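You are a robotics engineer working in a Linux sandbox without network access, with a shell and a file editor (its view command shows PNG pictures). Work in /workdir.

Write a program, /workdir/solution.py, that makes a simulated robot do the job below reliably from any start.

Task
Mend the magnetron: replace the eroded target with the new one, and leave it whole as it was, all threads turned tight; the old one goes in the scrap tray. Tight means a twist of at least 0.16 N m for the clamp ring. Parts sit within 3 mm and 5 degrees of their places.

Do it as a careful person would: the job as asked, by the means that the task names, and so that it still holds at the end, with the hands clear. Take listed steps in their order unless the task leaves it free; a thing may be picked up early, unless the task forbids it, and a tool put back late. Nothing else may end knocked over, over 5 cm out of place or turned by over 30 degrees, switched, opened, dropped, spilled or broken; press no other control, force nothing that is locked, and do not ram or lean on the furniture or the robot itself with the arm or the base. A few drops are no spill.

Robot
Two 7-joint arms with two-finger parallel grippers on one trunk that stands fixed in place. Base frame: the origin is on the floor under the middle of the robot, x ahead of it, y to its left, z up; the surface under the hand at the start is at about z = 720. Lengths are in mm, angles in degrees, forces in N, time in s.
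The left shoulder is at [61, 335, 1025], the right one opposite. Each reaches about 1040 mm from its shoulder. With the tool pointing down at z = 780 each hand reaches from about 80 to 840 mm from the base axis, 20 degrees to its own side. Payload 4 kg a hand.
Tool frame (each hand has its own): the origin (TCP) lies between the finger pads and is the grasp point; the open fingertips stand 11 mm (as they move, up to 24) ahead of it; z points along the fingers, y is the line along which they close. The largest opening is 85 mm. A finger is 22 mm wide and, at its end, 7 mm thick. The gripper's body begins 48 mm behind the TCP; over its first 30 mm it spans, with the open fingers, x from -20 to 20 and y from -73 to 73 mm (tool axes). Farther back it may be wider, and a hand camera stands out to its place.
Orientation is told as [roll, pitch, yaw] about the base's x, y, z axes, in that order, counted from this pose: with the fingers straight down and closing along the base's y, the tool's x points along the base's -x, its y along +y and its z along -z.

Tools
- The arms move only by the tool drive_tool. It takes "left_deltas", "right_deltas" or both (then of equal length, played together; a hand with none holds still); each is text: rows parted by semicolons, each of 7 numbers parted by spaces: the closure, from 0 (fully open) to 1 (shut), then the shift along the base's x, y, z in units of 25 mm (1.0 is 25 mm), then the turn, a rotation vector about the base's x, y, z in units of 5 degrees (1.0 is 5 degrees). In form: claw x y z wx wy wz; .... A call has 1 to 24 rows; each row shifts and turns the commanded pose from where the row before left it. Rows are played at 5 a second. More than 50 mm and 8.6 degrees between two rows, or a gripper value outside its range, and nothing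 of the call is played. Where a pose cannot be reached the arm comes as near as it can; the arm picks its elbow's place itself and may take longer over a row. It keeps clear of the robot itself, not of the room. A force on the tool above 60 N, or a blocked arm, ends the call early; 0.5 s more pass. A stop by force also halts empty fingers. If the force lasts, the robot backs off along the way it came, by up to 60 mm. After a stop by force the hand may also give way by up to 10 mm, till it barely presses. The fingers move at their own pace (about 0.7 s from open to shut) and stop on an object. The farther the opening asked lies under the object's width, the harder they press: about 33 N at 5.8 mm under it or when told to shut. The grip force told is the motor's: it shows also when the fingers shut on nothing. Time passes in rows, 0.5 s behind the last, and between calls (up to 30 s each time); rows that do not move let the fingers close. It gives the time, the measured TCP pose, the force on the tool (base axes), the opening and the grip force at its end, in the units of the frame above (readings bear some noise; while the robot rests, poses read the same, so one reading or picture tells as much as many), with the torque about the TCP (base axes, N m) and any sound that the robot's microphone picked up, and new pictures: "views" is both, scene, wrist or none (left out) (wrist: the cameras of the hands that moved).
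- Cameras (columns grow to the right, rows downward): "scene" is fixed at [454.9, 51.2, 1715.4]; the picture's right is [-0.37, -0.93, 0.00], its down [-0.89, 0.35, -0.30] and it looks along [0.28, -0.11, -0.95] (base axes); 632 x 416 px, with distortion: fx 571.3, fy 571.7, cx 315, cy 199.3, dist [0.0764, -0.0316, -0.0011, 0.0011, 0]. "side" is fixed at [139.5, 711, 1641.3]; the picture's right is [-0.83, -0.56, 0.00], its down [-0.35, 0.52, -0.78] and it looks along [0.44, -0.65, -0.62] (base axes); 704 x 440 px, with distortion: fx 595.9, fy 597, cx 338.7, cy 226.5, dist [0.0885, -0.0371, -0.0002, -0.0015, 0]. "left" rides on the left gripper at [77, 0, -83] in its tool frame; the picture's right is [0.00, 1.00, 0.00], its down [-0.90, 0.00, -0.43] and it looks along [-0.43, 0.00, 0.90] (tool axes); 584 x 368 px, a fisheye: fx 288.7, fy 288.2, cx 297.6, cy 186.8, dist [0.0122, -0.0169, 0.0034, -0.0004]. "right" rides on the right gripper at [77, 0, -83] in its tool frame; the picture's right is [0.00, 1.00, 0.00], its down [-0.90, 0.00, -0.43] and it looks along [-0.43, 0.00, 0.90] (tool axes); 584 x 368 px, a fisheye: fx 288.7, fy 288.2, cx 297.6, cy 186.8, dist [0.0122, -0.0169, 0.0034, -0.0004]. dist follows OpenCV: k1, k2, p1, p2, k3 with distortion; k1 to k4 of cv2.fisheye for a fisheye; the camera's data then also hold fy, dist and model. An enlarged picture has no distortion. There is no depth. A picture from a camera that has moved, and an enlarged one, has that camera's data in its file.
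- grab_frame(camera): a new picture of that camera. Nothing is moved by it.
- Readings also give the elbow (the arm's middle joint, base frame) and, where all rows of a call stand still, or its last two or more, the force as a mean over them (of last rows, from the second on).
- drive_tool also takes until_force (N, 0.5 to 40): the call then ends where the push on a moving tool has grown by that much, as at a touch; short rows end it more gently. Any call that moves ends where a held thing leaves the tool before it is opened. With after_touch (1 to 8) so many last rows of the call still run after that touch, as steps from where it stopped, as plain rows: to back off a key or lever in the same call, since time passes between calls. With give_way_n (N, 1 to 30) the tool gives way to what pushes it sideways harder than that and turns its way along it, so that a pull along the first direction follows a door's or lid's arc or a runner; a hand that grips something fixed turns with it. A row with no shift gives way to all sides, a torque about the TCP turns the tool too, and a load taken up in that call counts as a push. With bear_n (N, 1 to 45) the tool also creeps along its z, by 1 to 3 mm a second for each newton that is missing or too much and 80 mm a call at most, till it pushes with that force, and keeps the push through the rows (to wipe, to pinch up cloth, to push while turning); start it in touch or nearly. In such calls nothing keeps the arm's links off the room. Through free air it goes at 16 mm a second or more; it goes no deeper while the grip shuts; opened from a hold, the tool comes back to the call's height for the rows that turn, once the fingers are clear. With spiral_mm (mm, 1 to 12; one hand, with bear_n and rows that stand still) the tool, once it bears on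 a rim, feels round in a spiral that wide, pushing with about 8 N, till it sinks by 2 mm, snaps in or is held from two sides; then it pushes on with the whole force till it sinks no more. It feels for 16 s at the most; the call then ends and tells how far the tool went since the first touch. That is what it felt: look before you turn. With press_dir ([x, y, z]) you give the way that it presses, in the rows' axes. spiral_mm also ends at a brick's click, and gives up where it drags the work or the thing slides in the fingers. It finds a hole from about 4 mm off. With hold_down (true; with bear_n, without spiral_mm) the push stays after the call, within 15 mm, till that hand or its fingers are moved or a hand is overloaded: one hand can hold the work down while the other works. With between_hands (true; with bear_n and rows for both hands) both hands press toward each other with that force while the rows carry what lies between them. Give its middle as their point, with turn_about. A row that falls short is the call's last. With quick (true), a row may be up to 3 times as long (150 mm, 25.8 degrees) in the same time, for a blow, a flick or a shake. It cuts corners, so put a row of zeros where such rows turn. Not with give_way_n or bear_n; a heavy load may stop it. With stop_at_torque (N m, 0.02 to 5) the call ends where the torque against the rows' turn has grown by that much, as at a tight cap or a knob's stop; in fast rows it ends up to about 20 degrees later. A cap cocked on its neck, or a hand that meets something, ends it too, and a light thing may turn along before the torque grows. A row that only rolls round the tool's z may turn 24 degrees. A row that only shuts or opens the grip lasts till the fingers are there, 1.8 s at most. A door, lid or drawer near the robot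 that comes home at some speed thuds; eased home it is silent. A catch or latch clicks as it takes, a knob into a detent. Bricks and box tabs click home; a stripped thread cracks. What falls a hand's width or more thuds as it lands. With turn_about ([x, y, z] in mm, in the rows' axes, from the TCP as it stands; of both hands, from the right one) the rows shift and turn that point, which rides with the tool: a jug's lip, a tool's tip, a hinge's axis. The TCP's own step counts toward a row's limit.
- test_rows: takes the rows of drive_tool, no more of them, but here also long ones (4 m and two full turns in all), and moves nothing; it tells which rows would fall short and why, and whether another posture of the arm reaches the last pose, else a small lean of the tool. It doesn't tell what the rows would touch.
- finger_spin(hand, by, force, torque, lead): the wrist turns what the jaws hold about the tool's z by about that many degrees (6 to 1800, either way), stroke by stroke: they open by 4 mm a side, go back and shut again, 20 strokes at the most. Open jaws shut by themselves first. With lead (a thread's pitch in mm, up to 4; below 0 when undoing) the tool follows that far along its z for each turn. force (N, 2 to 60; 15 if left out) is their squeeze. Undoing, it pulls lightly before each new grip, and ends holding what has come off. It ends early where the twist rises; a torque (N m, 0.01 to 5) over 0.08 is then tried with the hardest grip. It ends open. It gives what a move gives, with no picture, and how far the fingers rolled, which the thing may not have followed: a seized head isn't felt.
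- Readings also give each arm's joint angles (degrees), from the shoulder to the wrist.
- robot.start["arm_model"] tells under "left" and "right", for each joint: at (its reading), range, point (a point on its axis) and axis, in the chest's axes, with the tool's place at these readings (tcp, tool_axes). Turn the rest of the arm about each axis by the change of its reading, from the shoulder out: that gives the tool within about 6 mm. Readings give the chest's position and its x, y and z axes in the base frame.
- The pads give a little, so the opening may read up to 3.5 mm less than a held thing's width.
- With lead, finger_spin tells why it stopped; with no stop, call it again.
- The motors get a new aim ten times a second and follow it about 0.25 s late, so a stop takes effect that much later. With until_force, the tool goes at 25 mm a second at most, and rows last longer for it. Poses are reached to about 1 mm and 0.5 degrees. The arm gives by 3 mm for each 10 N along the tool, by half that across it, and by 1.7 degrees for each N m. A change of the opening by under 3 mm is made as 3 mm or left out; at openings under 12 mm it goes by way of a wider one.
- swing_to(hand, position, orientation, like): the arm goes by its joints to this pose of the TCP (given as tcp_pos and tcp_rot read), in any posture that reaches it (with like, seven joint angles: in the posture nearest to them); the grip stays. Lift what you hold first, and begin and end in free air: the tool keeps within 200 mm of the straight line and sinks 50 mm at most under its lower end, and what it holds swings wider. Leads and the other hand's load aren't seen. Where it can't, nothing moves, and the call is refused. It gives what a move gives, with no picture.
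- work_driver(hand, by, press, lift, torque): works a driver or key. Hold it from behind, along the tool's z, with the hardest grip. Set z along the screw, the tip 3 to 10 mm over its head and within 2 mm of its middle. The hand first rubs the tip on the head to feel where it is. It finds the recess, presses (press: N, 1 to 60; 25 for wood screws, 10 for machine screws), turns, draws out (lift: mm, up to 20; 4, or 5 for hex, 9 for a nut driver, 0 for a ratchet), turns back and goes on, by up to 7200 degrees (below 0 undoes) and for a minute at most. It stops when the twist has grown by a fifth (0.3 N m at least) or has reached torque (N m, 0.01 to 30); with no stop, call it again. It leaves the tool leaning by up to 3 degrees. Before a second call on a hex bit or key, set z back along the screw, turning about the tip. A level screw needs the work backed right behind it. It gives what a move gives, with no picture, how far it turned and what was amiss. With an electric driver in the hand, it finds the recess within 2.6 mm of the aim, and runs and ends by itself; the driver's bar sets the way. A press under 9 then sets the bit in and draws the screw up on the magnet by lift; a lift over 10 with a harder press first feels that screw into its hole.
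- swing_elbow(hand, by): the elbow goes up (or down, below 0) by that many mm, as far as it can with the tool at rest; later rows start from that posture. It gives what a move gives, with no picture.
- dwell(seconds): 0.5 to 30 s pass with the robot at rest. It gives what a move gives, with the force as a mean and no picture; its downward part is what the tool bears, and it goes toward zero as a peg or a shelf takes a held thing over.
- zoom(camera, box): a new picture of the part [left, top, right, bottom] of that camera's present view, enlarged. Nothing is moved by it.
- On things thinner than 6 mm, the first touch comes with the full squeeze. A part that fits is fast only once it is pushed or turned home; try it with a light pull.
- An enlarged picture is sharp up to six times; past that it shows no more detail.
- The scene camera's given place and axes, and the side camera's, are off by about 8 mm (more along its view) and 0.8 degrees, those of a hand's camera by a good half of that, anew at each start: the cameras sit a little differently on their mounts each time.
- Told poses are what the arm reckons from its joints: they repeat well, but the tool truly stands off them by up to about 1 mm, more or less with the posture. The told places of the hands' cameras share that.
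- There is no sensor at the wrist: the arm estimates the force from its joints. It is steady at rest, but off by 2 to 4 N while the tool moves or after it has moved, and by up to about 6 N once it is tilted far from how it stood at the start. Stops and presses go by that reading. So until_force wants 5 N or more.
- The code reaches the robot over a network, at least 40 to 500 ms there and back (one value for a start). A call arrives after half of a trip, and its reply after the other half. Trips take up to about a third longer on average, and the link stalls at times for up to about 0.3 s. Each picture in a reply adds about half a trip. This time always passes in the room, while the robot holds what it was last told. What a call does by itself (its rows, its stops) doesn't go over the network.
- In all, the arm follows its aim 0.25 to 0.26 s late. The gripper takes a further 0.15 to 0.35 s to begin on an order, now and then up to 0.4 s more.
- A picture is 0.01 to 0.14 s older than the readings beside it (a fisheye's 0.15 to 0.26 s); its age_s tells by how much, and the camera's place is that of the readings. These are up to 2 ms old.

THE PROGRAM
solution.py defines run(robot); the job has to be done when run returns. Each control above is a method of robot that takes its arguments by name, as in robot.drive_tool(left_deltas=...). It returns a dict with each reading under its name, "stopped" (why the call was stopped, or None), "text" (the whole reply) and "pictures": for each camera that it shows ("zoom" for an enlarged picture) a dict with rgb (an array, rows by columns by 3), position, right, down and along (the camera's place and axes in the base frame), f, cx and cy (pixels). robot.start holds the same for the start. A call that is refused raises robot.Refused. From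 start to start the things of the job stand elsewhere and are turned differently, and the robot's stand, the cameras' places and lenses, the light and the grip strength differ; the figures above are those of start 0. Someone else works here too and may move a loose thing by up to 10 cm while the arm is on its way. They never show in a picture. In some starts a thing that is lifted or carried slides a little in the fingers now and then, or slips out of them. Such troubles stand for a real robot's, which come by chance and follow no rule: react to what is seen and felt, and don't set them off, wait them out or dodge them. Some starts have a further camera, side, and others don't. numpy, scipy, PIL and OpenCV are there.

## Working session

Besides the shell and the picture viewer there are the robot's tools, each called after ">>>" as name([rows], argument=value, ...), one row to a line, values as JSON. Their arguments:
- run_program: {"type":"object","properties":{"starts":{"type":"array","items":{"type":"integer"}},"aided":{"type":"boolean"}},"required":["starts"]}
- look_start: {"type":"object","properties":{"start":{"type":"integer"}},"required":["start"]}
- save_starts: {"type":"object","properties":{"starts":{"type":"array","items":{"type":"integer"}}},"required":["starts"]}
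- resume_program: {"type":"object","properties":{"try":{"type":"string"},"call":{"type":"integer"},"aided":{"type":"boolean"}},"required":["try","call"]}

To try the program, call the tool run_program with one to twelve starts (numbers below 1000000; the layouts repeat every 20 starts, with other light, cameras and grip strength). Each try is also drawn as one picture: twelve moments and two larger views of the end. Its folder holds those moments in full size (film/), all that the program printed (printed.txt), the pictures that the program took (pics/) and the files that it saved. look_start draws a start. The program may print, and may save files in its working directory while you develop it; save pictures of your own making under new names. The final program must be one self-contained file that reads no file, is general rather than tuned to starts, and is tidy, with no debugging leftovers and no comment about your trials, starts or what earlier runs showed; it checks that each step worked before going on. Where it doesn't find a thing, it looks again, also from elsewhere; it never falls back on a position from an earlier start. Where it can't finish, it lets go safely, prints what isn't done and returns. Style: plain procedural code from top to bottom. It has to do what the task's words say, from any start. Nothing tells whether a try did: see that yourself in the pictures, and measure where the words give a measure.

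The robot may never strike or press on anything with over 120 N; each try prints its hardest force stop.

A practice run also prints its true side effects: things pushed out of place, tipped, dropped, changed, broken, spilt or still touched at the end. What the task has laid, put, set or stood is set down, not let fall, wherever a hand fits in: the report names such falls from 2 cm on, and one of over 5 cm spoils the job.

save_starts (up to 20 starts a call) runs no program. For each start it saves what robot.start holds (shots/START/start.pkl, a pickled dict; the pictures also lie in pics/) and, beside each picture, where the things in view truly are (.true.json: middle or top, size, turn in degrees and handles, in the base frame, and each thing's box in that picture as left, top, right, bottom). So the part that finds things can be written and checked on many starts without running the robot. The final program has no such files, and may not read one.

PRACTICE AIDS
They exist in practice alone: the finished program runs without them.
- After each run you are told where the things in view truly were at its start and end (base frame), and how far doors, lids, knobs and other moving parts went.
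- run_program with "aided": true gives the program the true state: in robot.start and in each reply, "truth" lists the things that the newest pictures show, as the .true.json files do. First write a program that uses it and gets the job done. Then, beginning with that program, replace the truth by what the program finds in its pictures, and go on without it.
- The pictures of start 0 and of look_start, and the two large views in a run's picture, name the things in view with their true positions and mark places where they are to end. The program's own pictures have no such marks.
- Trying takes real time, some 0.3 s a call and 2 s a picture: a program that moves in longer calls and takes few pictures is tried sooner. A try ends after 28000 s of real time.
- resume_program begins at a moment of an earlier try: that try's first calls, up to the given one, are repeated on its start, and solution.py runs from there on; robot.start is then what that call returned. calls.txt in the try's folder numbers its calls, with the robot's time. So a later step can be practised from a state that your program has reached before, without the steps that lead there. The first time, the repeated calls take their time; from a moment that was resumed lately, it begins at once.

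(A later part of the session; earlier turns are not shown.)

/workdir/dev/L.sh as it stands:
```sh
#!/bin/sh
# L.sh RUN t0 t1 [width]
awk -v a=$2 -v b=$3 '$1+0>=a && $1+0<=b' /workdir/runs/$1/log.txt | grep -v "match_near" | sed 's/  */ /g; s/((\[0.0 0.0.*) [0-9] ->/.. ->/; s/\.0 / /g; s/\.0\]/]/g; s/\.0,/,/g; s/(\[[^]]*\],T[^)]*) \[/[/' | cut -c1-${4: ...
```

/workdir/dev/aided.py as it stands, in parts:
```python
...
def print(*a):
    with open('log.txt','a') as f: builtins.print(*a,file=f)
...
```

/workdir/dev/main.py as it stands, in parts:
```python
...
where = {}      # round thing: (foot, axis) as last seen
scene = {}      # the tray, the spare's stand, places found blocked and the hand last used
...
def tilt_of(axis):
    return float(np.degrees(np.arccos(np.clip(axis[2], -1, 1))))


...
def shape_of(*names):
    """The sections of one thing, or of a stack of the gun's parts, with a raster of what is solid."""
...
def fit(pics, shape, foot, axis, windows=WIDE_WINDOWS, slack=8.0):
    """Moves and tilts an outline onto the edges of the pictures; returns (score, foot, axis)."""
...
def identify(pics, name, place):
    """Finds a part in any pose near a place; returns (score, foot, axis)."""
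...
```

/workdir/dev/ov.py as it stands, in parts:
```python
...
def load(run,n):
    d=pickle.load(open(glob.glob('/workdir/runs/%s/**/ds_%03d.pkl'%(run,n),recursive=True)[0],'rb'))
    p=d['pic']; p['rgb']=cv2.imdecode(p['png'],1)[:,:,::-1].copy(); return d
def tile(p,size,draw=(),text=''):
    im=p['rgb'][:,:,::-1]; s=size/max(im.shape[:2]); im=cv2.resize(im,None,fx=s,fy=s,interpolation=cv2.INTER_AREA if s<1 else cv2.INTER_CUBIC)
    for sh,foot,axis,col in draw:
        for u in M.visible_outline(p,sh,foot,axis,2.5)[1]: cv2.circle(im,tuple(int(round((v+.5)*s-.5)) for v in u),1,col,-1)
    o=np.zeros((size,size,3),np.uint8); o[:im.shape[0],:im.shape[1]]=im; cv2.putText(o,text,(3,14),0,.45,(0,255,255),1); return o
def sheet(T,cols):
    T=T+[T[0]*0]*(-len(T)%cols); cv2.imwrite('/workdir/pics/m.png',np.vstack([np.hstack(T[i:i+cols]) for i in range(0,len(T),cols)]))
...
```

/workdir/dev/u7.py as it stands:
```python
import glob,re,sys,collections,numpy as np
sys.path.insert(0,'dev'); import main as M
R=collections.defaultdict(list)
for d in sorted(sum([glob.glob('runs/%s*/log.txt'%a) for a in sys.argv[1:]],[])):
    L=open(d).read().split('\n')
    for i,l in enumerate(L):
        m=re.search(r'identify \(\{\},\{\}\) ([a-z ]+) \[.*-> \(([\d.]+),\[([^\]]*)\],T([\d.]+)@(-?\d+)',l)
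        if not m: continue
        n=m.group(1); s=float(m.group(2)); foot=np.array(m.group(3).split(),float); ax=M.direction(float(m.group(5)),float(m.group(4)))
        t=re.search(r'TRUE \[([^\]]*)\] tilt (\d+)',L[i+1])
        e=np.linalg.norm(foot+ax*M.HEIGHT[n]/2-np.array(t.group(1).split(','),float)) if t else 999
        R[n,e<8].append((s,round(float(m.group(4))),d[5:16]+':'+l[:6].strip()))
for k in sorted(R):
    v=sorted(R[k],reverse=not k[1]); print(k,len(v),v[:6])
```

>>> run_program(starts=[53,54,55,56,57,58,59], aided=true)

```text
start 53: the program ran to its end; ended at 1488 s after 828 calls; force stops 0; side effects: none; picture: runs/022_start53/film.png
truly, at the start (base frame, mm): target middle [590.0, -110.0, 748.0], turned -90.0 degrees; ground shield middle [600.0, 60.0, 775.0], turned -90.0 degrees; gun chimney middle [600.0, 60.0, 815.0], turned -90.0 degrees; clamp ring middle [600.0, 60.0, 784.0], turned -90.0 degrees; eroded target middle [600.0, 60.0, 786.0], turned -90.0 degrees; scrap top [601.0, 276.0, 724.0], turned -126.0 degrees; thumb nut middle [555.0, 410.0, 726.0], turned -90.0 degrees; coated wafer middle [555.0, -350.0, 755.0], turned 0.0 degrees; scrap tray middle [601.0, 276.0, 732.0], turned -126.0 degrees; dummy wafer middle [585.0, -350.0, 755.0], turned 0.0 degrees; baffle disc middle [615.0, -350.0, 755.0], turned 0.0 degrees; coated wafer middle [645.0, -350.0, 755.0], turned 0.0 degrees; thumb nut middle [555.0, 475.0, 726.0], turned -90.0 degrees; coated wafer middle [675.0, -350.0, 755.0], turned 0.0 degrees; water cap middle [640.0, 440.0, 731.0], turned -90.0 degrees; ceramic insulator middle [555.0, 545.0, 729.0], turned -90.0 degrees
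truly, at the end (base frame, mm): target middle [600.0, 60.0, 786.0], turned -92.0 degrees; ground shield middle [600.0, 60.0, 775.0], turned -55.0 degrees; gun chimney middle [601.0, 60.0, 815.0], turned -160.0 degrees; clamp ring middle [600.0, 60.0, 784.0], turned -93.0 degrees; eroded target middle [597.0, 273.0, 728.0], turned -90.0 degrees; scrap top [601.0, 276.0, 724.0], turned -126.0 degrees; coated wafer middle [555.0, -350.0, 755.0], turned 0.0 degrees; dummy wafer middle [585.0, -350.0, 755.0], turned 0.0 degrees; thumb nut middle [555.0, 410.0, 726.0], turned -90.0 degrees; thumb nut middle [555.0, 475.0, 726.0], turned -90.0 degrees; baffle disc middle [615.0, -350.0, 755.0], turned 0.0 degrees; ceramic insulator middle [555.0, 545.0, 729.0], turned -90.0 degrees; coated wafer middle [645.0, -350.0, 755.0], turned 0.0 degrees; water cap middle [640.0, 440.0, 731.0], turned -90.0 degrees; ceramic insulator middle [555.0, 605.0, 729.0], turned -90.0 degrees; coated wafer middle [675.0, -350.0, 755.0], turned 0.0 degrees
The magnetron has its new target and is whole again; the eroded one is in the scrap tray.

start 54: the program ran to its end; ended at 1416 s after 767 calls; force stops 0; side effects: none; picture: runs/022_start54/film.png
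truly, at the start (base frame, mm): target middle [640.0, -160.0, 748.0], turned -90.0 degrees; ground shield middle [650.0, 10.0, 775.0], turned -90.0 degrees; gun chimney middle [650.0, 10.0, 815.0], turned -90.0 degrees; clamp ring middle [650.0, 10.0, 784.0], turned -90.0 degrees; eroded target middle [650.0, 10.0, 786.0], turned -90.0 degrees; scrap top [622.0, 181.0, 724.0], turned -87.0 degrees; scrap tray middle [622.0, 181.0, 732.0], turned -87.0 degrees; coated wafer middle [605.0, -400.0, 755.0], turned 0.0 degrees; dummy wafer middle [635.0, -400.0, 755.0], turned 0.0 degrees
truly, at the end (base frame, mm): target middle [650.0, 10.0, 786.0], turned 86.0 degrees; ground shield middle [145.0, -121.0, 75.0], turned -8.0 degrees; gun chimney middle [407.0, 23.0, 737.0], turned 134.0 degrees; clamp ring middle [650.0, 10.0, 784.0], turned 45.0 degrees; eroded target middle [623.0, 180.0, 728.0], turned 87.0 degrees; scrap top [620.0, 184.0, 724.0], turned -87.0 degrees; coated wafer middle [605.0, -400.0, 755.0], turned 0.0 degrees; dummy wafer middle [635.0, -400.0, 755.0], turned 0.0 degrees; thumb nut middle [605.0, 425.0, 726.0], turned -90.0 degrees; ceramic insulator middle [605.0, 495.0, 729.0], turned -90.0 degrees; thumb nut middle [605.0, 360.0, 726.0], turned -90.0 degrees; baffle disc middle [665.0, -400.0, 755.0], turned 0.0 degrees; ceramic insulator middle [605.0, 555.0, 729.0], turned -90.0 degrees; coated wafer middle [695.0, -400.0, 755.0], turned 0.0 degrees; water cap middle [690.0, 390.0, 731.0], turned -90.0 degrees; emitter block middle [680.0, 505.0, 727.0], turned -86.0 degrees
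Stopped: the shield is not to be seen. Not done: put back the ground shield; put back the chimney.

start 55: the program ran to its end; ended at 1295 s after 673 calls; force stops 0; side effects: none; picture: runs/022_start55/film.png
truly, at the start (base frame, mm): target middle [540.0, -110.0, 748.0], turned -90.0 degrees; ground shield middle [550.0, 60.0, 775.0], turned -90.0 degrees; gun chimney middle [550.0, 60.0, 815.0], turned -90.0 degrees; clamp ring middle [550.0, 60.0, 784.0], turned -90.0 degrees; eroded target middle [550.0, 60.0, 786.0], turned -90.0 degrees; scrap top [484.0, 263.0, 724.0], turned -106.0 degrees; scrap tray middle [484.0, 263.0, 732.0], turned -106.0 degrees; thumb nut middle [505.0, 410.0, 726.0], turned -90.0 degrees; coated wafer middle [505.0, -350.0, 755.0], turned 0.0 degrees; water cap middle [590.0, 440.0, 731.0], turned -90.0 degrees; dummy wafer middle [535.0, -350.0, 755.0], turned 0.0 degrees; baffle disc middle [565.0, -350.0, 755.0], turned 0.0 degrees; thumb nut middle [505.0, 475.0, 726.0], turned -90.0 degrees; coated wafer middle [595.0, -350.0, 755.0], turned 0.0 degrees; coated wafer middle [625.0, -350.0, 755.0], turned 0.0 degrees; ceramic insulator middle [505.0, 545.0, 729.0], turned -90.0 degrees
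truly, at the end (base frame, mm): target middle [550.0, 60.0, 786.0], turned -87.0 degrees; ground shield middle [550.0, 60.0, 775.0], turned -104.0 degrees; gun chimney middle [550.0, 60.0, 815.0], turned 23.0 degrees; clamp ring middle [550.0, 60.0, 784.0], turned 18.0 degrees; eroded target middle [481.0, 260.0, 728.0], turned -167.0 degrees; scrap top [484.0, 263.0, 724.0], turned -106.0 degrees; coated wafer middle [505.0, -350.0, 755.0], turned 0.0 degrees; dummy wafer middle [535.0, -350.0, 755.0], turned 0.0 degrees; thumb nut middle [505.0, 410.0, 726.0], turned -90.0 degrees; thumb nut middle [505.0, 475.0, 726.0], turned -90.0 degrees; baffle disc middle [565.0, -350.0, 755.0], turned 0.0 degrees; ceramic insulator middle [505.0, 545.0, 729.0], turned -90.0 degrees; coated wafer middle [595.0, -350.0, 755.0], turned 0.0 degrees; water cap middle [590.0, 440.0, 731.0], turned -90.0 degrees; coated wafer middle [625.0, -350.0, 755.0], turned 0.0 degrees; scrap tray middle [484.0, 263.0, 732.0], turned -106.0 degrees
The magnetron has its new target and is whole again; the eroded one is in the scrap tray.

start 56: the program ran to its end; ended at 1469 s after 862 calls; force stops 0; side effects: sg chimney is still touched; picture: runs/022_start56/film.png
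truly, at the start (base frame, mm): target middle [540.0, -60.0, 748.0], turned -90.0 degrees; ground shield middle [550.0, 110.0, 775.0], turned -90.0 degrees; gun chimney middle [550.0, 110.0, 815.0], turned -90.0 degrees; clamp ring middle [550.0, 110.0, 784.0], turned -90.0 degrees; eroded target middle [550.0, 110.0, 786.0], turned -90.0 degrees; scrap top [484.0, 339.0, 724.0], turned -93.0 degrees; dummy wafer middle [535.0, -300.0, 755.0], turned 0.0 degrees; coated wafer middle [505.0, -300.0, 755.0], turned 0.0 degrees; baffle disc middle [565.0, -300.0, 755.0], turned 0.0 degrees; coated wafer middle [595.0, -300.0, 755.0], turned 0.0 degrees; coated wafer middle [625.0, -300.0, 755.0], turned 0.0 degrees; thumb nut middle [505.0, 460.0, 726.0], turned -90.0 degrees; scrap tray middle [484.0, 339.0, 732.0], turned -93.0 degrees; thumb nut middle [505.0, 525.0, 726.0], turned -90.0 degrees; water cap middle [590.0, 490.0, 731.0], turned -90.0 degrees; ceramic insulator middle [505.0, 595.0, 729.0], turned -90.0 degrees
truly, at the end (base frame, mm): target middle [550.0, 110.0, 786.0], turned -90.0 degrees; ground shield middle [550.0, 110.0, 775.0], turned -127.0 degrees; gun chimney middle [177.0, 189.0, 743.0], turned -75.0 degrees; clamp ring middle [550.0, 110.0, 784.0], turned 159.0 degrees; eroded target middle [481.0, 335.0, 728.0], turned -90.0 degrees; scrap top [484.0, 339.0, 724.0], turned -93.0 degrees; coated wafer middle [505.0, -300.0, 755.0], turned 0.0 degrees; thumb nut middle [505.0, 460.0, 726.0], turned -90.0 degrees; scrap tray middle [484.0, 339.0, 732.0], turned -93.0 degrees; dummy wafer middle [535.0, -300.0, 755.0], turned 0.0 degrees; thumb nut middle [505.0, 525.0, 726.0], turned -90.0 degrees; baffle disc middle [565.0, -300.0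, 755.0], turned 0.0 degrees; water cap middle [590.0, 490.0, 731.0], turned -90.0 degrees; coated wafer middle [595.0, -300.0, 755.0], turned 0.0 degrees; ceramic insulator middle [505.0, 595.0, 729.0], turned -90.0 degrees; coated wafer middle [625.0, -300.0, 755.0], turned 0.0 degrees
Stopped: the chimney is not to be seen. Not done: put back the chimney.

start 57: the program ran to its end; ended at 1499 s after 856 calls; force stops 0; side effects: none; picture: runs/022_start57/film.png
truly, at the start (base frame, mm): target middle [540.0, -160.0, 748.0], turned -90.0 degrees; ground shield middle [550.0, 10.0, 775.0], turned -90.0 degrees; gun chimney middle [550.0, 10.0, 815.0], turned -90.0 degrees; clamp ring middle [550.0, 10.0, 784.0], turned -90.0 degrees; eroded target middle [550.0, 10.0, 786.0], turned -90.0 degrees; scrap top [576.0, 171.0, 724.0], turned -111.0 degrees; scrap tray middle [576.0, 171.0, 732.0], turned -111.0 degrees; thumb nut middle [505.0, 360.0, 726.0], turned -90.0 degrees; coated wafer middle [505.0, -400.0, 755.0], turned 0.0 degrees; dummy wafer middle [535.0, -400.0, 755.0], turned 0.0 degrees; water cap middle [590.0, 390.0, 731.0], turned -90.0 degrees; thumb nut middle [505.0, 425.0, 726.0], turned -90.0 degrees; baffle disc middle [565.0, -400.0, 755.0], turned 0.0 degrees
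truly, at the end (base frame, mm): target middle [549.0, 10.0, 786.0], turned -90.0 degrees; ground shield middle [550.0, 10.0, 775.0], turned 173.0 degrees; gun chimney middle [551.0, 9.0, 815.0], turned -96.0 degrees; clamp ring middle [550.0, 10.0, 784.0], turned -45.0 degrees; eroded target middle [577.0, 178.0, 728.0], turned -79.0 degrees; scrap top [579.0, 177.0, 724.0], turned -110.0 degrees; coated wafer middle [505.0, -400.0, 755.0], turned 0.0 degrees; dummy wafer middle [535.0, -400.0, 755.0], turned 0.0 degrees; baffle disc middle [565.0, -400.0, 755.0], turned 0.0 degrees; thumb nut middle [505.0, 425.0, 726.0], turned -90.0 degrees; ceramic insulator middle [505.0, 495.0, 729.0], turned -90.0 degrees; thumb nut middle [505.0, 360.0, 726.0], turned -90.0 degrees; coated wafer middle [595.0, -400.0, 755.0], turned 0.0 degrees; ceramic insulator middle [505.0, 555.0, 729.0], turned -90.0 degrees; coated wafer middle [625.0, -400.0, 755.0], turned 0.0 degrees; water cap middle [590.0, 390.0, 731.0], turned -90.0 degrees
The magnetron has its new target and is whole again; the eroded one is in the scrap tray.

start 58: the program ran to its end; ended at 885 s after 497 calls; force stops 0; side effects: none; picture: runs/022_start58/film.png
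truly, at the start (base frame, mm): target middle [540.0, -110.0, 748.0], turned -90.0 degrees; ground shield middle [550.0, 60.0, 775.0], turned -90.0 degrees; gun chimney middle [550.0, 60.0, 815.0], turned -90.0 degrees; clamp ring middle [550.0, 60.0, 784.0], turned -90.0 degrees; eroded target middle [550.0, 60.0, 786.0], turned -90.0 degrees; scrap top [418.0, 44.0, 724.0], turned -10.0 degrees; thumb nut middle [505.0, 410.0, 726.0], turned -90.0 degrees; coated wafer middle [505.0, -350.0, 755.0], turned 0.0 degrees; dummy wafer middle [535.0, -350.0, 755.0], turned 0.0 degrees; water cap middle [590.0, 440.0, 731.0], turned -90.0 degrees; scrap tray middle [418.0, 44.0, 732.0], turned -10.0 degrees; baffle disc middle [565.0, -350.0, 755.0], turned 0.0 degrees; thumb nut middle [505.0, 475.0, 726.0], turned -90.0 degrees; coated wafer middle [595.0, -350.0, 755.0], turned 0.0 degrees; magnetron leaflet middle [801.0, 124.0, 853.0], turned -92.0 degrees; coated wafer middle [625.0, -350.0, 755.0], turned 0.0 degrees
truly, at the end (base frame, mm): target middle [550.0, 60.0, 786.0], turned 102.0 degrees; ground shield middle [550.0, 60.0, 775.0], turned -91.0 degrees; gun chimney middle [550.0, 59.0, 815.0], turned 29.0 degrees; clamp ring middle [550.0, 60.0, 784.0], turned 156.0 degrees; eroded target middle [414.0, 43.0, 728.0], turned -89.0 degrees; scrap top [416.0, 45.0, 724.0], turned -10.0 degrees; coated wafer middle [505.0, -350.0, 755.0], turned 0.0 degrees; dummy wafer middle [535.0, -350.0, 755.0], turned 0.0 degrees; thumb nut middle [505.0, 410.0, 726.0], turned -90.0 degrees; thumb nut middle [505.0, 475.0, 726.0], turned -90.0 degrees; baffle disc middle [565.0, -350.0, 755.0], turned 0.0 degrees; ceramic insulator middle [505.0, 545.0, 729.0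], turned -90.0 degrees; coated wafer middle [595.0, -350.0, 755.0], turned 0.0 degrees; water cap middle [590.0, 440.0, 731.0], turned -90.0 degrees; coated wafer middle [625.0, -350.0, 755.0], turned 0.0 degrees; ceramic insulator middle [505.0, 605.0, 729.0], turned -90.0 degrees
The magnetron has its new target and is whole again; the eroded one is in the scrap tray.

start 59: the program ran to its end; ended at 1197 s after 687 calls; force stops 0; side effects: none; picture: runs/022_start59/film.png
truly, at the start (base frame, mm): target middle [540.0, -160.0, 748.0], turned -90.0 degrees; ground shield middle [550.0, 10.0, 775.0], turned -90.0 degrees; gun chimney middle [550.0, 10.0, 815.0], turned -90.0 degrees; clamp ring middle [550.0, 10.0, 784.0], turned -90.0 degrees; eroded target middle [550.0, 10.0, 786.0], turned -90.0 degrees; scrap top [650.0, 168.0, 724.0], turned -102.0 degrees; thumb nut middle [505.0, 360.0, 726.0], turned -90.0 degrees; water cap middle [590.0, 390.0, 731.0], turned -90.0 degrees; thumb nut middle [505.0, 425.0, 726.0], turned -90.0 degrees; scrap tray middle [650.0, 168.0, 732.0], turned -102.0 degrees; ceramic insulator middle [505.0, 495.0, 729.0], turned -90.0 degrees; emitter block middle [580.0, 505.0, 727.0], turned -86.0 degrees; pole piece middle [705.0, 475.0, 758.0], turned 90.0 degrees; coated wafer middle [505.0, -400.0, 755.0], turned 0.0 degrees; ceramic insulator middle [505.0, 555.0, 729.0], turned -90.0 degrees; dummy wafer middle [535.0, -400.0, 755.0], turned 0.0 degrees
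truly, at the end (base frame, mm): target middle [956.0, -499.0, 727.0], turned -100.0 degrees; ground shield middle [361.0, 259.0, 749.0], turned 144.0 degrees; gun chimney middle [272.0, 84.0, 737.0], turned -160.0 degrees; clamp ring middle [542.0, 86.0, 730.0], turned 6.0 degrees; eroded target middle [648.0, 165.0, 728.0], turned -61.0 degrees; scrap top [650.0, 166.0, 724.0], turned -102.0 degrees; coated wafer middle [505.0, -400.0, 755.0], turned 0.0 degrees; dummy wafer middle [535.0, -400.0, 755.0], turned 0.0 degrees; baffle disc middle [565.0, -400.0, 755.0], turned 0.0 degrees; thumb nut middle [505.0, 425.0, 726.0], turned -90.0 degrees; ceramic insulator middle [505.0, 495.0, 729.0], turned -90.0 degrees; thumb nut middle [505.0, 360.0, 726.0], turned -90.0 degrees; coated wafer middle [595.0, -400.0, 755.0], turned 0.0 degrees; ceramic insulator middle [505.0, 555.0, 729.0], turned -90.0 degrees; water cap middle [590.0, 390.0, 731.0], turned -90.0 degrees; coated wafer middle [625.0, -400.0, 755.0], turned 0.0 degrees
Stopped: the new target is not to be seen. Not done: fit the new target and tighten the clamp ring; put back the ground shield; put back the chimney.
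```

```bash
cd /workdir; python3 dev/dsum.py 022; for s in 53 54 55 56 57 58 59; do echo == $s; grep -n "!! play" runs/022_start$s/log.txt | sed 's/  */ /g' | cut -c1-230 | head -8; done
```

```text
== 022_start53 1487.5 END The magnetron has its new target and is whole again; the eroded one is
   74.4 chimney off t 0.22 tilt 12 :leWeeWEG>tlE(379,70,737 T180)G>tlEG>tL 271.7
   294.9 shield off t 0.72 tilt 25 :leWWeeeWE(358,17,749 T180)G>tlEG>tlEG>tL 514.2
   599.3 ring off t 0.54 tilt 0 :lE(508,7,730 T0) 615.1
   636.2 old target off t 0.44 tilt 0 :lE(599,162,724 T0)G>DL 677.5
   702.0 new target to gun t 0.59 tilt 0 :lE(595,-30,724 T0)G>DL 741.3
   764.2 ring to gun t 0.50 tilt 0 :leWWEG>tlE(330,-81,730 T180)G>tlEG>tLG>DL 944.0
  1066.8 shield to gun t 0.49 tilt 25 :leWeWeeWEG>tlEG>tleWWeWE(337,-122,750 T90)G>tLG>DL 1418.5
  1441.5 chimney to gun t 0.25 tilt 0 :lE(432,69,737 T0)G>DL 1483.7
== 022_start54 1415.5 END Stopped: the shield is not to be seen. Not done: put back the ground s
   108.6 chimney off t 0.27 tilt 0 :leWeeWEG>tlE(434,4,746 T85)G>tL 249.0
   271.8 shield off t 0.50 tilt 0 :leWWE(503,-28,749 T180)G>tlEG>tlEG>tL 432.8
   523.3 ring off t 0.56 tilt 0 :lE(583,10,738 T159)gleWEG>tlEG>tlEG>tL 684.4
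   723.6 old target off t 0.55 tilt -40 :lE(673,68,732 T152)G>DlE 777.2
   804.1 new target to gun t 0.14 tilt -12 :lE(688,-95,724 T0)G>DL 843.4
   870.0 ring to gun t 0.26 tilt -25 :lE(524,-306,730 T0)G>DL 913.3
  1036.5 shield to gun t 0.43 tilt 25 :leWWeWWeeWWeeWWeWeWeW 1415.5
== 022_start55 1294.7 END The magnetron has its new target and is whole again; the eroded one is
   81.9 chimney off t 0.42 tilt 12 :leWeWE(314,80,746 T85)G>t
   181.4 !! play left {} stopped in row 4 (left :lE(335,74,746 T85)G>tlE 259.6
   284.7 shield off t 0.55 tilt 0 :leWeWE(361,11,749 T0)G>DL 419.2
   505.6 !! play right {} stopped in row 7 (righ:
   505.6 ring off t 0.92 tilt 40 :leWEG>tlEG>tlE(328,182,745 T90)G>tL 643.6
   665.9 old target off t 0.12 tilt 0 :leWE(534,176,724 T0)G>DL 730.4
   758.0 new target to gun t 0.88 tilt 0 :lE(547,43,788 T0)G>DL 814.1
   832.8 !! play left {'until_force': 25} stoppe:
   835.3 ring to gun t 0.51 tilt -12 :leWWWE(330,175,730 T0)G>DL 943.9
  1070.6 shield to gun t 0.10 tilt 40 :leWE(408,18,749 T0)G>DL 1143.6
  1172.0 chimney to gun t 0.68 tilt 0 :lE(449,30,746 T85)G>tlEG>tLG>DL 1286.7
== 022_start56 1468.6 END Stopped: the chimney is not to be seen. Not done: put back the chimney
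   86.5 chimney off t 0.00 tilt 0 :lE(550,110,815 T0)G>DL 124.8
   146.7 shield off t 0.39 tilt 40 :leWeeWE(493,-29,750 T90)G>tlEG>tL 332.0
   419.5 ring off t 0.45 tilt 40 :leWE(477,146,730 T180)G>tlEG>tlEG>tL 548.6
   572.6 old target off t 0.55 tilt -12 :lE(514,237,724 T0)G>DL 612.4
   634.1 new target to gun t 0.32 tilt 0 :lE(545,-3,724 T0)G>DL 670.8
   697.7 ring to gun t 0.68 tilt 0 :lE(490,233,730 T0)G>DL 735.1
   855.1 shield to gun t 0.24 tilt -40 :lE(388,-30,750 T90){err5}G>tlEG>tlEG>tLG>DL 999.3
  1031.0 chimney to gun t 0.90 tilt 0 :leWeeeWeeWeWeeWeWeeeeWeeWeeWeeWee 1468.6
== 022_start57 1498.8 END The magnetron has its new target and is whole again; the eroded one is
   79.1 chimney off t 0.37 tilt 12 :leWWeE(378,18,746 T85)G>t
   198.6 !! play left {'until_force': 8} stopped:lE(377,77,737 T180)G>tlEG>tlEG>t
   287.5 !! play left {'until_force': 25} stoppe:lE(409,122,737 T180)G>tlEG>tlEG>tL 393.0
   413.6 shield off t 0.06 tilt 0 :leWeWEG>tlE(351,-80,749 T180)G>tlEG>tL 596.3
   682.7 ring off t 0.01 tilt 0 :leWE(471,-10,730 T180)G>tlEG>tlEG>tL 811.9
   839.7 old target off t 0.34 tilt 0 :lE(556,87,724 T0)G>D
   867.5 !! play left {} stopped in row 6 (left :lE(585,156,728 T0)G>DL 907.4
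   930.1 new target to gun t 0.42 tilt 0 :lE(547,-75,724 T0)G>DL 967.6
   994.9 ring to gun t 0.97 tilt 25 :leWeWE(440,-36,730 T180)G>tlEG>tlEG>tLG>DL 1188.9
  1310.4 shield to gun t 0.85 tilt -40 :leWeWE(372,-229,749 T0)G>DL 1429.8
  1453.6 chimney to gun t 0.53 tilt 0 :lE(451,72,737 T0)G>DL 1495.3
== 022_start58  884.8 END The magnetron has its new target and is whole again; the eroded one is
   81.7 chimney off t 0.95 tilt 0 :lE(480,176,746 T85)G>tlEG>tL 164.5
   187.2 shield off t 0.62 tilt 0 :lE(507,130,749 T0)G>DL 230.2
   314.9 ring off t 0.56 tilt 0 :lE(532,-43,730 T180)G>tlEG>tlEG>tL 430.4
   452.8 old target off t 0.83 tilt 12 :lE(436,44,728 T0)G>DL 491.1
   526.5 new target to gun t 0.86 tilt 0 :leWE(521,-36,724 T0)G>DL 581.0
   605.1 ring to gun t 0.10 tilt 0 :lE(375,428,730 T0)G>DL 646.9
   767.4 shield to gun t 0.92 tilt 0 :lE(548,72,810 T24)G>DL 817.4
   837.6 !! play left {} stopped in row 3 (left :
   837.6 chimney to gun t 0.13 tilt 12 :lE(373,260,737 T0)G>DL 881.0
== 022_start59 1196.8 END Stopped: the new target is not to be seen. Not done: fit the new targe
   84.5 chimney off t 0.19 tilt 0 :leWeeeeWE(224,129,746 T85)G>tlEG>tL 295.7
   321.8 shield off t 0.30 tilt 25 :leWeeeeWE(413,83,750 T90)G>tlEG>tL 526.9
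   616.6 ring off t 0.31 tilt 40 :leWE(542,86,730 T0) 656.1
   681.9 old target off t 0.71 tilt 0 :lE(674,171,728 T0)G>DL 725.2
   752.3 new target to gun t 0.89 tilt -12 :leWeeWeWeeeeWeeeWeWWeeeWeeWeeWee 1196.8
== 53
== 54
== 55
79: 181.4 !! play left {} stopped in row 4 (left hand): the held thing left the tool; the commanded pose is now the measured one err 0.0 aim [310.8 79.2 785.4 200.9 1.0 0.0] [54.9, 32.2, 12.5, 124.1, -13.9, 24.5, -52.5]
81: 186.9 !! play left {} None err 9.5 aim [310.8 79.2 785.4 200.9 1.0 0.0] [55.8, 30.8, 13.1, 124.2, -13.6, 25.0, -53.2]
82: 188.3 !! play left {} None err 5.2 aim [310.1 78.9 830.4 200.9 1.0 0.0] [57.1, 26.4, 15.2, 122.6, -11.4, 31.5, -54.6]
85: 192.1 !! play left {} None err 5.9 aim [327.4 79.1 885.0 90.0 0.0 0.0] [30.4, 22.4, -16.5, 115.0, 9.1, 44.0, 38.0]
172: 505.6 !! play right {} stopped in row 7 (right hand): the held thing left the tool; the commanded pose is now the measured one err 0.0 aim [472.4 99.3 833.3 -15.0 27.9 0.1] [19.7, 74.6, -60.5, 43.0, 31.3, 91.7, 109.7]
278: 807.9 !! play left {'bear_n': 10, 'spiral_mm': 3, 'press_dir': [0, 0, -1]} None err 0.9 aim [549.9 59.2 806.6 0.1 0.1 -0.2] [2.8, 60.4, -54.9, 79.2, 51.5, 66.6, 112.6]
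279: 812.0 !! play left {} None err 8.8 aim [550.0 59.2 854.6 0.1 0.1 0.0] [2.9, 57.0, -56.5, 77.3, 48.2, 71.1, 113.9]
281: 812.9 !! play left {} None err 8.7 aim [549.4 60.1 836.8 0.1 0.0 0.0] [3.1, 58.2, -55.6, 78.4, 49.2, 69.3, 113.6]
== 56
1: 1.4 !! play left {} None err 0.5 aim [ 420.0 430.0 1050.0 30.0 0.0 0.0] [38.9, 16.4, 71.2, 97.1, -16.1, 77.8, -174.8]
== 57
68: 129.2 !! play left {} None SHORT err 0.0 aim [ 187.1 -310.5 905.2 76.9 -0.3 -0.2] [70.6, 57.2, -25.7, 44.0, 21.8, 82.4, 14.7]
69: 130.0 !! play left {} None SHORT err 0.0 aim [ 187.6 -310.3 905.5 76.9 -0.3 -0.2] [70.5, 57.1, -25.7, 44.1, 21.8, 82.3, 14.8]
71: 144.2 !! play left {} None SHORT err 0.0 aim [ 185.0 -296.0 899.3 84.9 -0.2 -0.1] [65.9, 57.0, -36.7, 50.0, 30.6, 80.7, 1.6]
72: 144.9 !! play left {} None SHORT err 0.0 aim [ 185.2 -295.9 899.6 84.8 -0.1 -0.1] [65.8, 56.9, -36.7, 50.1, 30.6, 80.6, 1.6]
74: 147.2 !! play left {} None SHORT err 0.0 aim [ 182.1 -306.2 897.9 73.4 -0.2 0.0] [66.7, 58.8, -38.2, 46.7, 32.4, 82.5, 12.8]
75: 148.0 !! play left {} None SHORT err 0.0 aim [ 182.3 -306.1 898.2 73.4 -0.2 -0.1] [66.7, 58.8, -38.2, 46.8, 32.4, 82.5, 12.8]
76: 148.8 !! play left {} None SHORT err 0.0 aim [ 182.9 -303.4 898.0 73.0 -0.2 -0.1] [66.4, 58.5, -38.3, 47.5, 32.4, 82.1, 13.1]
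78: 160.5 !! play left {} None SHORT err 0.0 aim [ 196.0 -262.9 906.4 3.9 0.1 0.2] [57.7, 55.9, -49.7, 58.9, 39.7, 80.4, 77.0]
== 58
263: 837.6 !! play left {} stopped in row 3 (left hand): the held thing left the tool; the commanded pose is now the measured one err 0.0 aim [381.9 245.4 848.8 0.0 11.3 0.0] [-0.6, 29.1, -17.7, 113.1, 7.1, 50.2, 159.1]
== 59
391:1015.0 !! play right {} None SHORT err 0.0 aim [ 517.3 -435.3 1029.4 -31.3 -0.5 -0.7] [-175.5, -25.1, -149.0, 80.2, -12.2, 77.8, 175.3]
392:1015.8 !! play right {} None SHORT err 0.0 aim [ 518.3 -438.5 1029.9 -31.3 -0.5 -0.7] [-175.8, -25.3, -148.8, 79.9, -12.3, 77.9, 175.7]
393:1017.1 !! play right {} None err 0.6 aim [ 420.0 -430.0 1050.0 -30.0 0.0 0.0] [-173.1, -11.0, -148.3, 94.9, -5.9, 75.5, 175.6]
```

```bash
cd /workdir; sh dev/L.sh 022_start55 758 816 260; echo; sh dev/L.sh 022_start55 170 195 260; echo; sh dev/L.sh 022_start53 1230 1345 200 | grep -v "pic \|stow"
```

```text
 758 DROP new target to gun t 0.88 tilt 0 [547.7 38.4 797.7]
 763.9 deliver -> False op 49.6 F [0.7, 1.1, 1.3] p [547.9, 46.8, 895.2] r [-0.3, 0.1, 0.1] j7 128.1 
 763.9 glance left new target -> False mid [551.7 38.4 740] T90.0@0 TRUE [540, -110, 748] tilt 0 
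 768.2 pic 74
 771.9 pic 75
 771.9 identify ({},{}) new target [551.7 38.4 740] -> (0.59,[547.3 43.5 782.8],T0.4@171) 
 771.9 examine left new target [551.7 38.4 740] -> True mid [547.4 43.7 786.3] T0.0@-149 TRUE [547, 43, 788] tilt 0 
 781.6 grasp left new target 0.00 0 -> True op 38 F [1.8, -0.6, 0.7] p [547.1, 43.9, 807.6] r [-0.2, 0.1, 0.1] j7 114.9 
 781.6 > deliver left new target gun 0.00
 784 carry left new target [550 60.1 782.3] 0.00 0 793.10 -> True op 38 F [0.6, -0.5, 0.7] p [550.2, 59.7, 818.7] r [-0.3, 0.1, 0.1] j7 116.4 
 785.2 pic 76
 790.6 lower left new target [550 60.1 782.3] -> 1.01 op 38 F [1.3, -1.3, 2.8] p [549.9, 59.2, 806.6] r [-0.2, 0.1, 0.1] j7 115.4 
 807.9 !! play left {'bear_n': 10, 'spiral_mm': 3, 'press_dir': [0, 0, -1]} None err 0.9 aim [549.9 59.2 806.6 0.1 0.1 -0.2] [2.8, 60.4, -54.9, 79.2, 51.5, 66.6, 112.6]
 812 !! play left {} None err 8.8 aim [550 59.2 854.6 0.1 0.1 0] [2.9, 57, -56.5, 77.3, 48.2, 71.1, 113.9]
 812 deliver -> True op 50.4 F [1, 0.9, 0.8] p [543.7, 57.1, 848.8] r [0.6, -0.1, 3.5] j7 113.9 
 812.9 !! play left {} None err 8.7 aim [549.4 60.1 836.8 0.1 0 0] [3.1, 58.2, -55.6, 78.4, 49.2, 69.3, 113.6]
 814.1 pic 77
 814.1 glance left new target -> True mid [549.5 60 786.3] T0.0@153 TRUE [550, 60, 786] tilt 0 
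 814.1 put -> left 
 814.1 > put ring gun

 172.2 grasp left chimney -5.49 4.81 -> True op 54.4 F [0.3, -0.5, -0.2] p [313.6, 80.3, 753.7] r [0.1, 4.8, -5.3] j7 93.6 
 172.2 > deliver left chimney turning place 224.33
 181.4 !! play left {} stopped in row 4 (left hand): the held thing left the tool; the commanded pose is now the measured one err 0 aim [310.8 79.2 785.4 200.9 1 0] [54.9, 32.2, 12.5, 124.1, -13.9, 24.5, -52.5]
 181.4 carry left chimney [310 80.1 720] 224.33 0 745.00 -> False op 34.4 F [-2, 2.1, 19.8] p [310.8, 79.2, 785.4] r [0, 1, -159.1] j7 -52.5 
 186.9 !! play left {} None err 9.5 aim [310.8 79.2 785.4 200.9 1 0] [55.8, 30.8, 13.1, 124.2, -13.6, 25, -53.2]
 188.3 !! play left {} None err 5.2 aim [310.1 78.9 830.4 200.9 1 0] [57.1, 26.4, 15.2, 122.6, -11.4, 31.5, -54.6]
 188.3 deliver -> False op 68.4 F [-1.1, 0.2, -0.4] p [310.2, 78.8, 825.2] r [0.4, 1, -159.1] j7 -54.6 
 188.3 glance left chimney -> False mid [327.4 79.1 740] T90.0@0 TRUE [314, 80, 746] tilt 85 
 192.1 !! play left {} None err 5.9 aim [327.4 79.1 885 90 0 0] [30.4, 22.4, -16.5, 115, 9.1, 44, 38]
 193.3 pic 29

1239 grasp right shield -52.39 50.00 -> True op 58.9 F [0, -1.6, 1.9] p [344.2, -124.6, 763.1] r [0.4, 50.1, -52.3] j7 70.7 
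1239 > deliver right shield turning place -52.39 -40
1244 carry right shield [ 340.2 -119.8 720] -52.39 -40 745.00 -> True op 58.9 F [-0.9, 0.8, -3.9] p [333, -108.7, 779.1] r [0.4, -39.8, -52.6] j7 -3.3 
1248.7 lower right shield [ 340.2 -119.8 720] -> -0.17 op 58.9 F [0.2, 0.8, -1.9] p [332.6, -108.5, 754.3] r [-0.1, -39.9, -52.4] j7 -5 
1251.3 deliver -> True op 71.4 F [0.1, 0.9, -1.9] p [313.9, -85.7, 788.5] r [-0.1, -39.9, -52.3] j7 -3.1 
1251.3 glance right shield -> False mid [ 341 -119.5 749.4] T90.0@-52 
1260.2 identify ({},{}) shield [ 341 -119.5 749.4] -> (0.33,[320.4 -96.5 753.7],T89.7@-52) (6s)
1260.2 examine right shield [ 341 -119.5 749.4] -> False mid [ 341 -119.5 749.4] T90.0@-52 TRUE [337, -122, 750] tilt 90 
1268.9 likely_places {} {} .. -> ([359.2 56.4 773.2],[ 332.2 -123.6 749.6],[ 524.2 -114.6 773.2],[ 212.2 -501.6 749.6],[551.2 242.4 749.6],[218.2 308.4 749.6],[ 524.2 -180.6 749.6],[503.2 269.4 749.6]
1273.1 identify ({}) shield [359.2 56.4 773.2] -> (0.19,[371.8 78.9 756.2],T29.1@-116) (5s)
1277.6 identify ({}) shield [ 332.2 -123.6 749.6] -> (0.22,[367 -95.6 780.9],T105.1@-140) (7s)
1282.2 identify ({}) shield [ 524.2 -114.6 773.2] -> (0.29,[566.2 -77.3 745.9],T88.4@-91) (4s)
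1286.5 identify ({}) shield [ 212.2 -501.6 749.6] -> (0.32,[ 181.2 -488.4 760.8],T93.3@0) 
1292.2 likely_places {} {} .. -> ([371.5 62.3 749.2],[383.5 110.3 749.6],[590.5 50.3 773.2],[ 524.5 -264.7 749.6],[ 527.5 -195.7 749.6],[ 332.5 -138.7 749.6],[ 581.5 -351.7 749.6],[ 590.5 -105.7 749.6
1296.3 identify ({}) shield [383.5 110.3 749.6] -> (0.23,[376.2 89.8 745.4],T93.4@74) (3s)
1299.9 identify ({}) shield [ 524.5 -264.7 749.6] -> (0.42,[ 522 -293.9 759.9],T89.9@89) 
1303.7 identify ({}) shield [ 527.5 -195.7 749.6] -> (0.36,[ 529.5 -163 748.1],T92.2@-90) 
1307.6 identify ({}) shield [ 332.5 -138.7 749.6] -> (0.23,[ 299.4 -116.7 783.4],T105.1@-49) (5s)
1319 identify ({},{}) shield [ 522.2 -264.7 760] -> (0.27,[ 571.4 -256.5 763.3],T86.3@179) (6s)
1319 examine right shield [ 522.2 -264.7 760] -> False mid [ 341 -119.5 749.4] T90.0@-52 TRUE [337, -122, 750] tilt 90 
1329 likely_places {} {} .. -> ([364.6 79.9 773.2],[589.6 55.9 773.2],[553.6 253.9 749.6],[ 334.6 -124.1 749.6],[589.6 274.9 749.6],[ 580.6 -352.1 749.6],[ 532.6 -250.1 749.6],[526.6 412.9 749.6]) (3s
1333.3 identify ({}) shield [553.6 253.9 749.6] -> (0.32,[563.1 270.2 771.5],T129.4@-118) 
1336.8 identify ({}) shield [ 334.6 -124.1 749.6] -> (0.39,[ 318.3 -100.2 746.7],T88.3@-52) 
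1340.3 identify ({}) shield [ 580.6 -352.1 749.6] -> (0.34,[ 530.4 -315.9 781.4],T88.9@1) (4s)
1344.1 identify ({}) shield [ 532.6 -250.1 749.6] -> (0.29,[ 553.6 -241.4 762.2],T108.1@-165) 
```

```bash
cd /workdir; grep -c spiral_mm runs/01[6-9]*/log.txt runs/022*/log.txt | grep -v ":0"; awk '$1>1251 && $1<1385' runs/022_start53/log.txt | grep -E "pic |examine" | sed 's/  */ /g' | cut -c1-150 | tr '\n' ';' ; python3 dev/u7.py 022 | cut -c1-330
```

```text
runs/016_start21/log.txt:1
runs/017_start27/log.txt:1
runs/022_start55/log.txt:1
1257.0 pic 123;1260.2 pic 124;1260.2 examine right shield [ 341.0 -119.5 749.4] -> False mid [ 341.0 -119.5 749.4] T90.0@-52 TRUE [337.0, -122.0, 750.0] tilt 90 ;1268.9 pic 125;1273.1 pic 126;1277.6 pic 127;1282.2 pic 128;1286.5 pic 129;1292.2 pic 130;1296.3 pic 131;1299.9 pic 132;1303.7 pic 133;1307.6 pic 134;1315.7 pic 135;1319.0 pic 136;1319.0 examine right shield [ 522.2 -264.7 760.0] -> False mid [ 341.0 -119.5 749.4] T90.0@-52 TRUE [337.0, -122.0, 750.0] tilt 90 ;1329.0 pic 137;1333.3 pic 138;1336.8 pic 139;1340.3 pic 140;1344.1 pic 141;1351.2 pic 142;1354.4 pic 143;1354.4 examine right shield [ 336.2 -123.3 747.6] -> True mid [ 336.8 -121.7 749.5] T90.0@-52 TRUE [337.0, -122.0, 750.0] tilt 90 ;('chimney', False) 39 [(0.72, 180, '022_start53:176.6'), (0.71, 180, '022_start54:185.2'), (0.35, 69, '022_start56:1375.8'), (0.33, 67, '022_start56:1200.9'), (0.31, 89, '022_start56:1309.0'), (0.31, 87, '022_start56:1424.0')]
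('chimney', np.True_) 24 [(0.51, 85, '022_start55:1183.9'), (0.52, 85, '022_start54:217.9'), (0.54, 86, '022_start59:265.2'), (0.56, 85, '022_start55:197.9'), (0.56, 85, '022_start57:174.1'), (0.58, 85, '022_start55:1222.3')]
('new target', np.False_) 22 [(0.26, 0, '022_start58:537.1'), (0.24, 0, '022_start59:1097.0'), (0.19, 173, '022_start59:1106.0'), (0.19, 0, '022_start59:938.4'), (0.17, 102, '022_start59:795.1'), (0.17, 90, '022_start59:1137.2')]
('new target', np.True_) 14 [(0.59, 0, '022_start54:817.0'), (0.59, 0, '022_start55:771.9'), (0.59, 179, '022_start56:69.2'), (0.61, 0, '022_start56:646.0'), (0.61, 1, '022_start57:942.4'), (0.62, 1, '022_start58:504.6')]
('old target', np.False_) 1 [(0.15, 179, '022_start55:679.3')]
('old target', np.True_) 10 [(0.5, 152, '022_start54:738.0'), (0.55, 178, '022_start54:777.2'), (0.57, 1, '022_start54:702.0'), (0.61, 2, '022_start57:877.9'), (0.63, 178, '022_start59:695.2'), (0.66, 1, '022_start58:465.1')]
('ring', False) 14 [(0.75, 180, '022_start58:367.6'), (0.73, 180, '022_start53:820.7'), (0.69, 179, '022_start54:585.7'), (0.68, 180, '022_start55:545.8'), (0.67, 180, '022_start55:579.2'), (0.22, 94, '022_start56:434.4')]
('ring', np.True_) 23 [(0.56, 1, '022_start59:656.1'), (0.57, 90, '022_start57:1128.3'), (0.58, 90, '022_start55:612.7'), (0.59, 90, '022_start57:780.8'), (0.62, 1, '022_start55:913.5'), (0.63, 90, '022_start53:886.4')]
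('shield', np.False_) 38 [(0.65, 180, '022_start53:446.5'), (0.64, 180, '022_start53:1191.3'), (0.63, 180, '022_start53:1227.2'), (0.62, 180, '022_start57:503.1'), (0.32, 92, '022_start54:1354.6'), (0.32, 91, '022_start54:1322.4')]
('shield', np.True_) 21 [(0.33, 90, '022_start53:1260.2'), (0.45, 90, '022_start56:868.3'), (0.47, 90, '022_start56:301.1'), (0.48, 90, '022_start56:262.4'), (0.5, 88, '022_start59:493.5'), (0.5, 90, '022_start53:1354.4')]
```

```bash
cd /workdir; cat > dev/u8.py <<'EOF'
import sys; sys.path.insert(0,'dev')
from ov import *
T=[]
for run,ns,place in (('022_start53',(123,124),[341,-119.5,749.4]),('022_start53',(142,143),[336.2,-123.3,747.6]),('022_start53',(127,134),[336.2,-123.3,747.6])):
    D=[load(run,n) for n in ns]; M.where.clear(); M.where.update(D[0]['where']); M.scene.update(D[0]['scene'])
    pics=[d['pic'] for d in D]; s,f,a=M.identify(pics,'shield',np.array(place)); sh=M.shape_of('shield')
    print(run,s,f+a*29.25,M.tilt_of(a))
    for p in pics:
        T.append(tile(p,480,[(sh,f,a,(0,0,255))],'%.2f'%M.fit([p],sh,f,a,M.NARROW_WINDOWS,2)[0]))
sheet(T,3)
EOF
python3 dev/u8.py
```

```text
022_start53 0.32168239428156786 [ 338.08904699 -119.80337809  754.17144933] 89.66985611449486
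022_start53 0.49429465120647914 [ 336.83839448 -121.6678902   749.48275147] 90.0482983246963
022_start53 0.19512955944739974 [ 345.02788993 -113.99066529  769.95593172] 103.51038829331068
```

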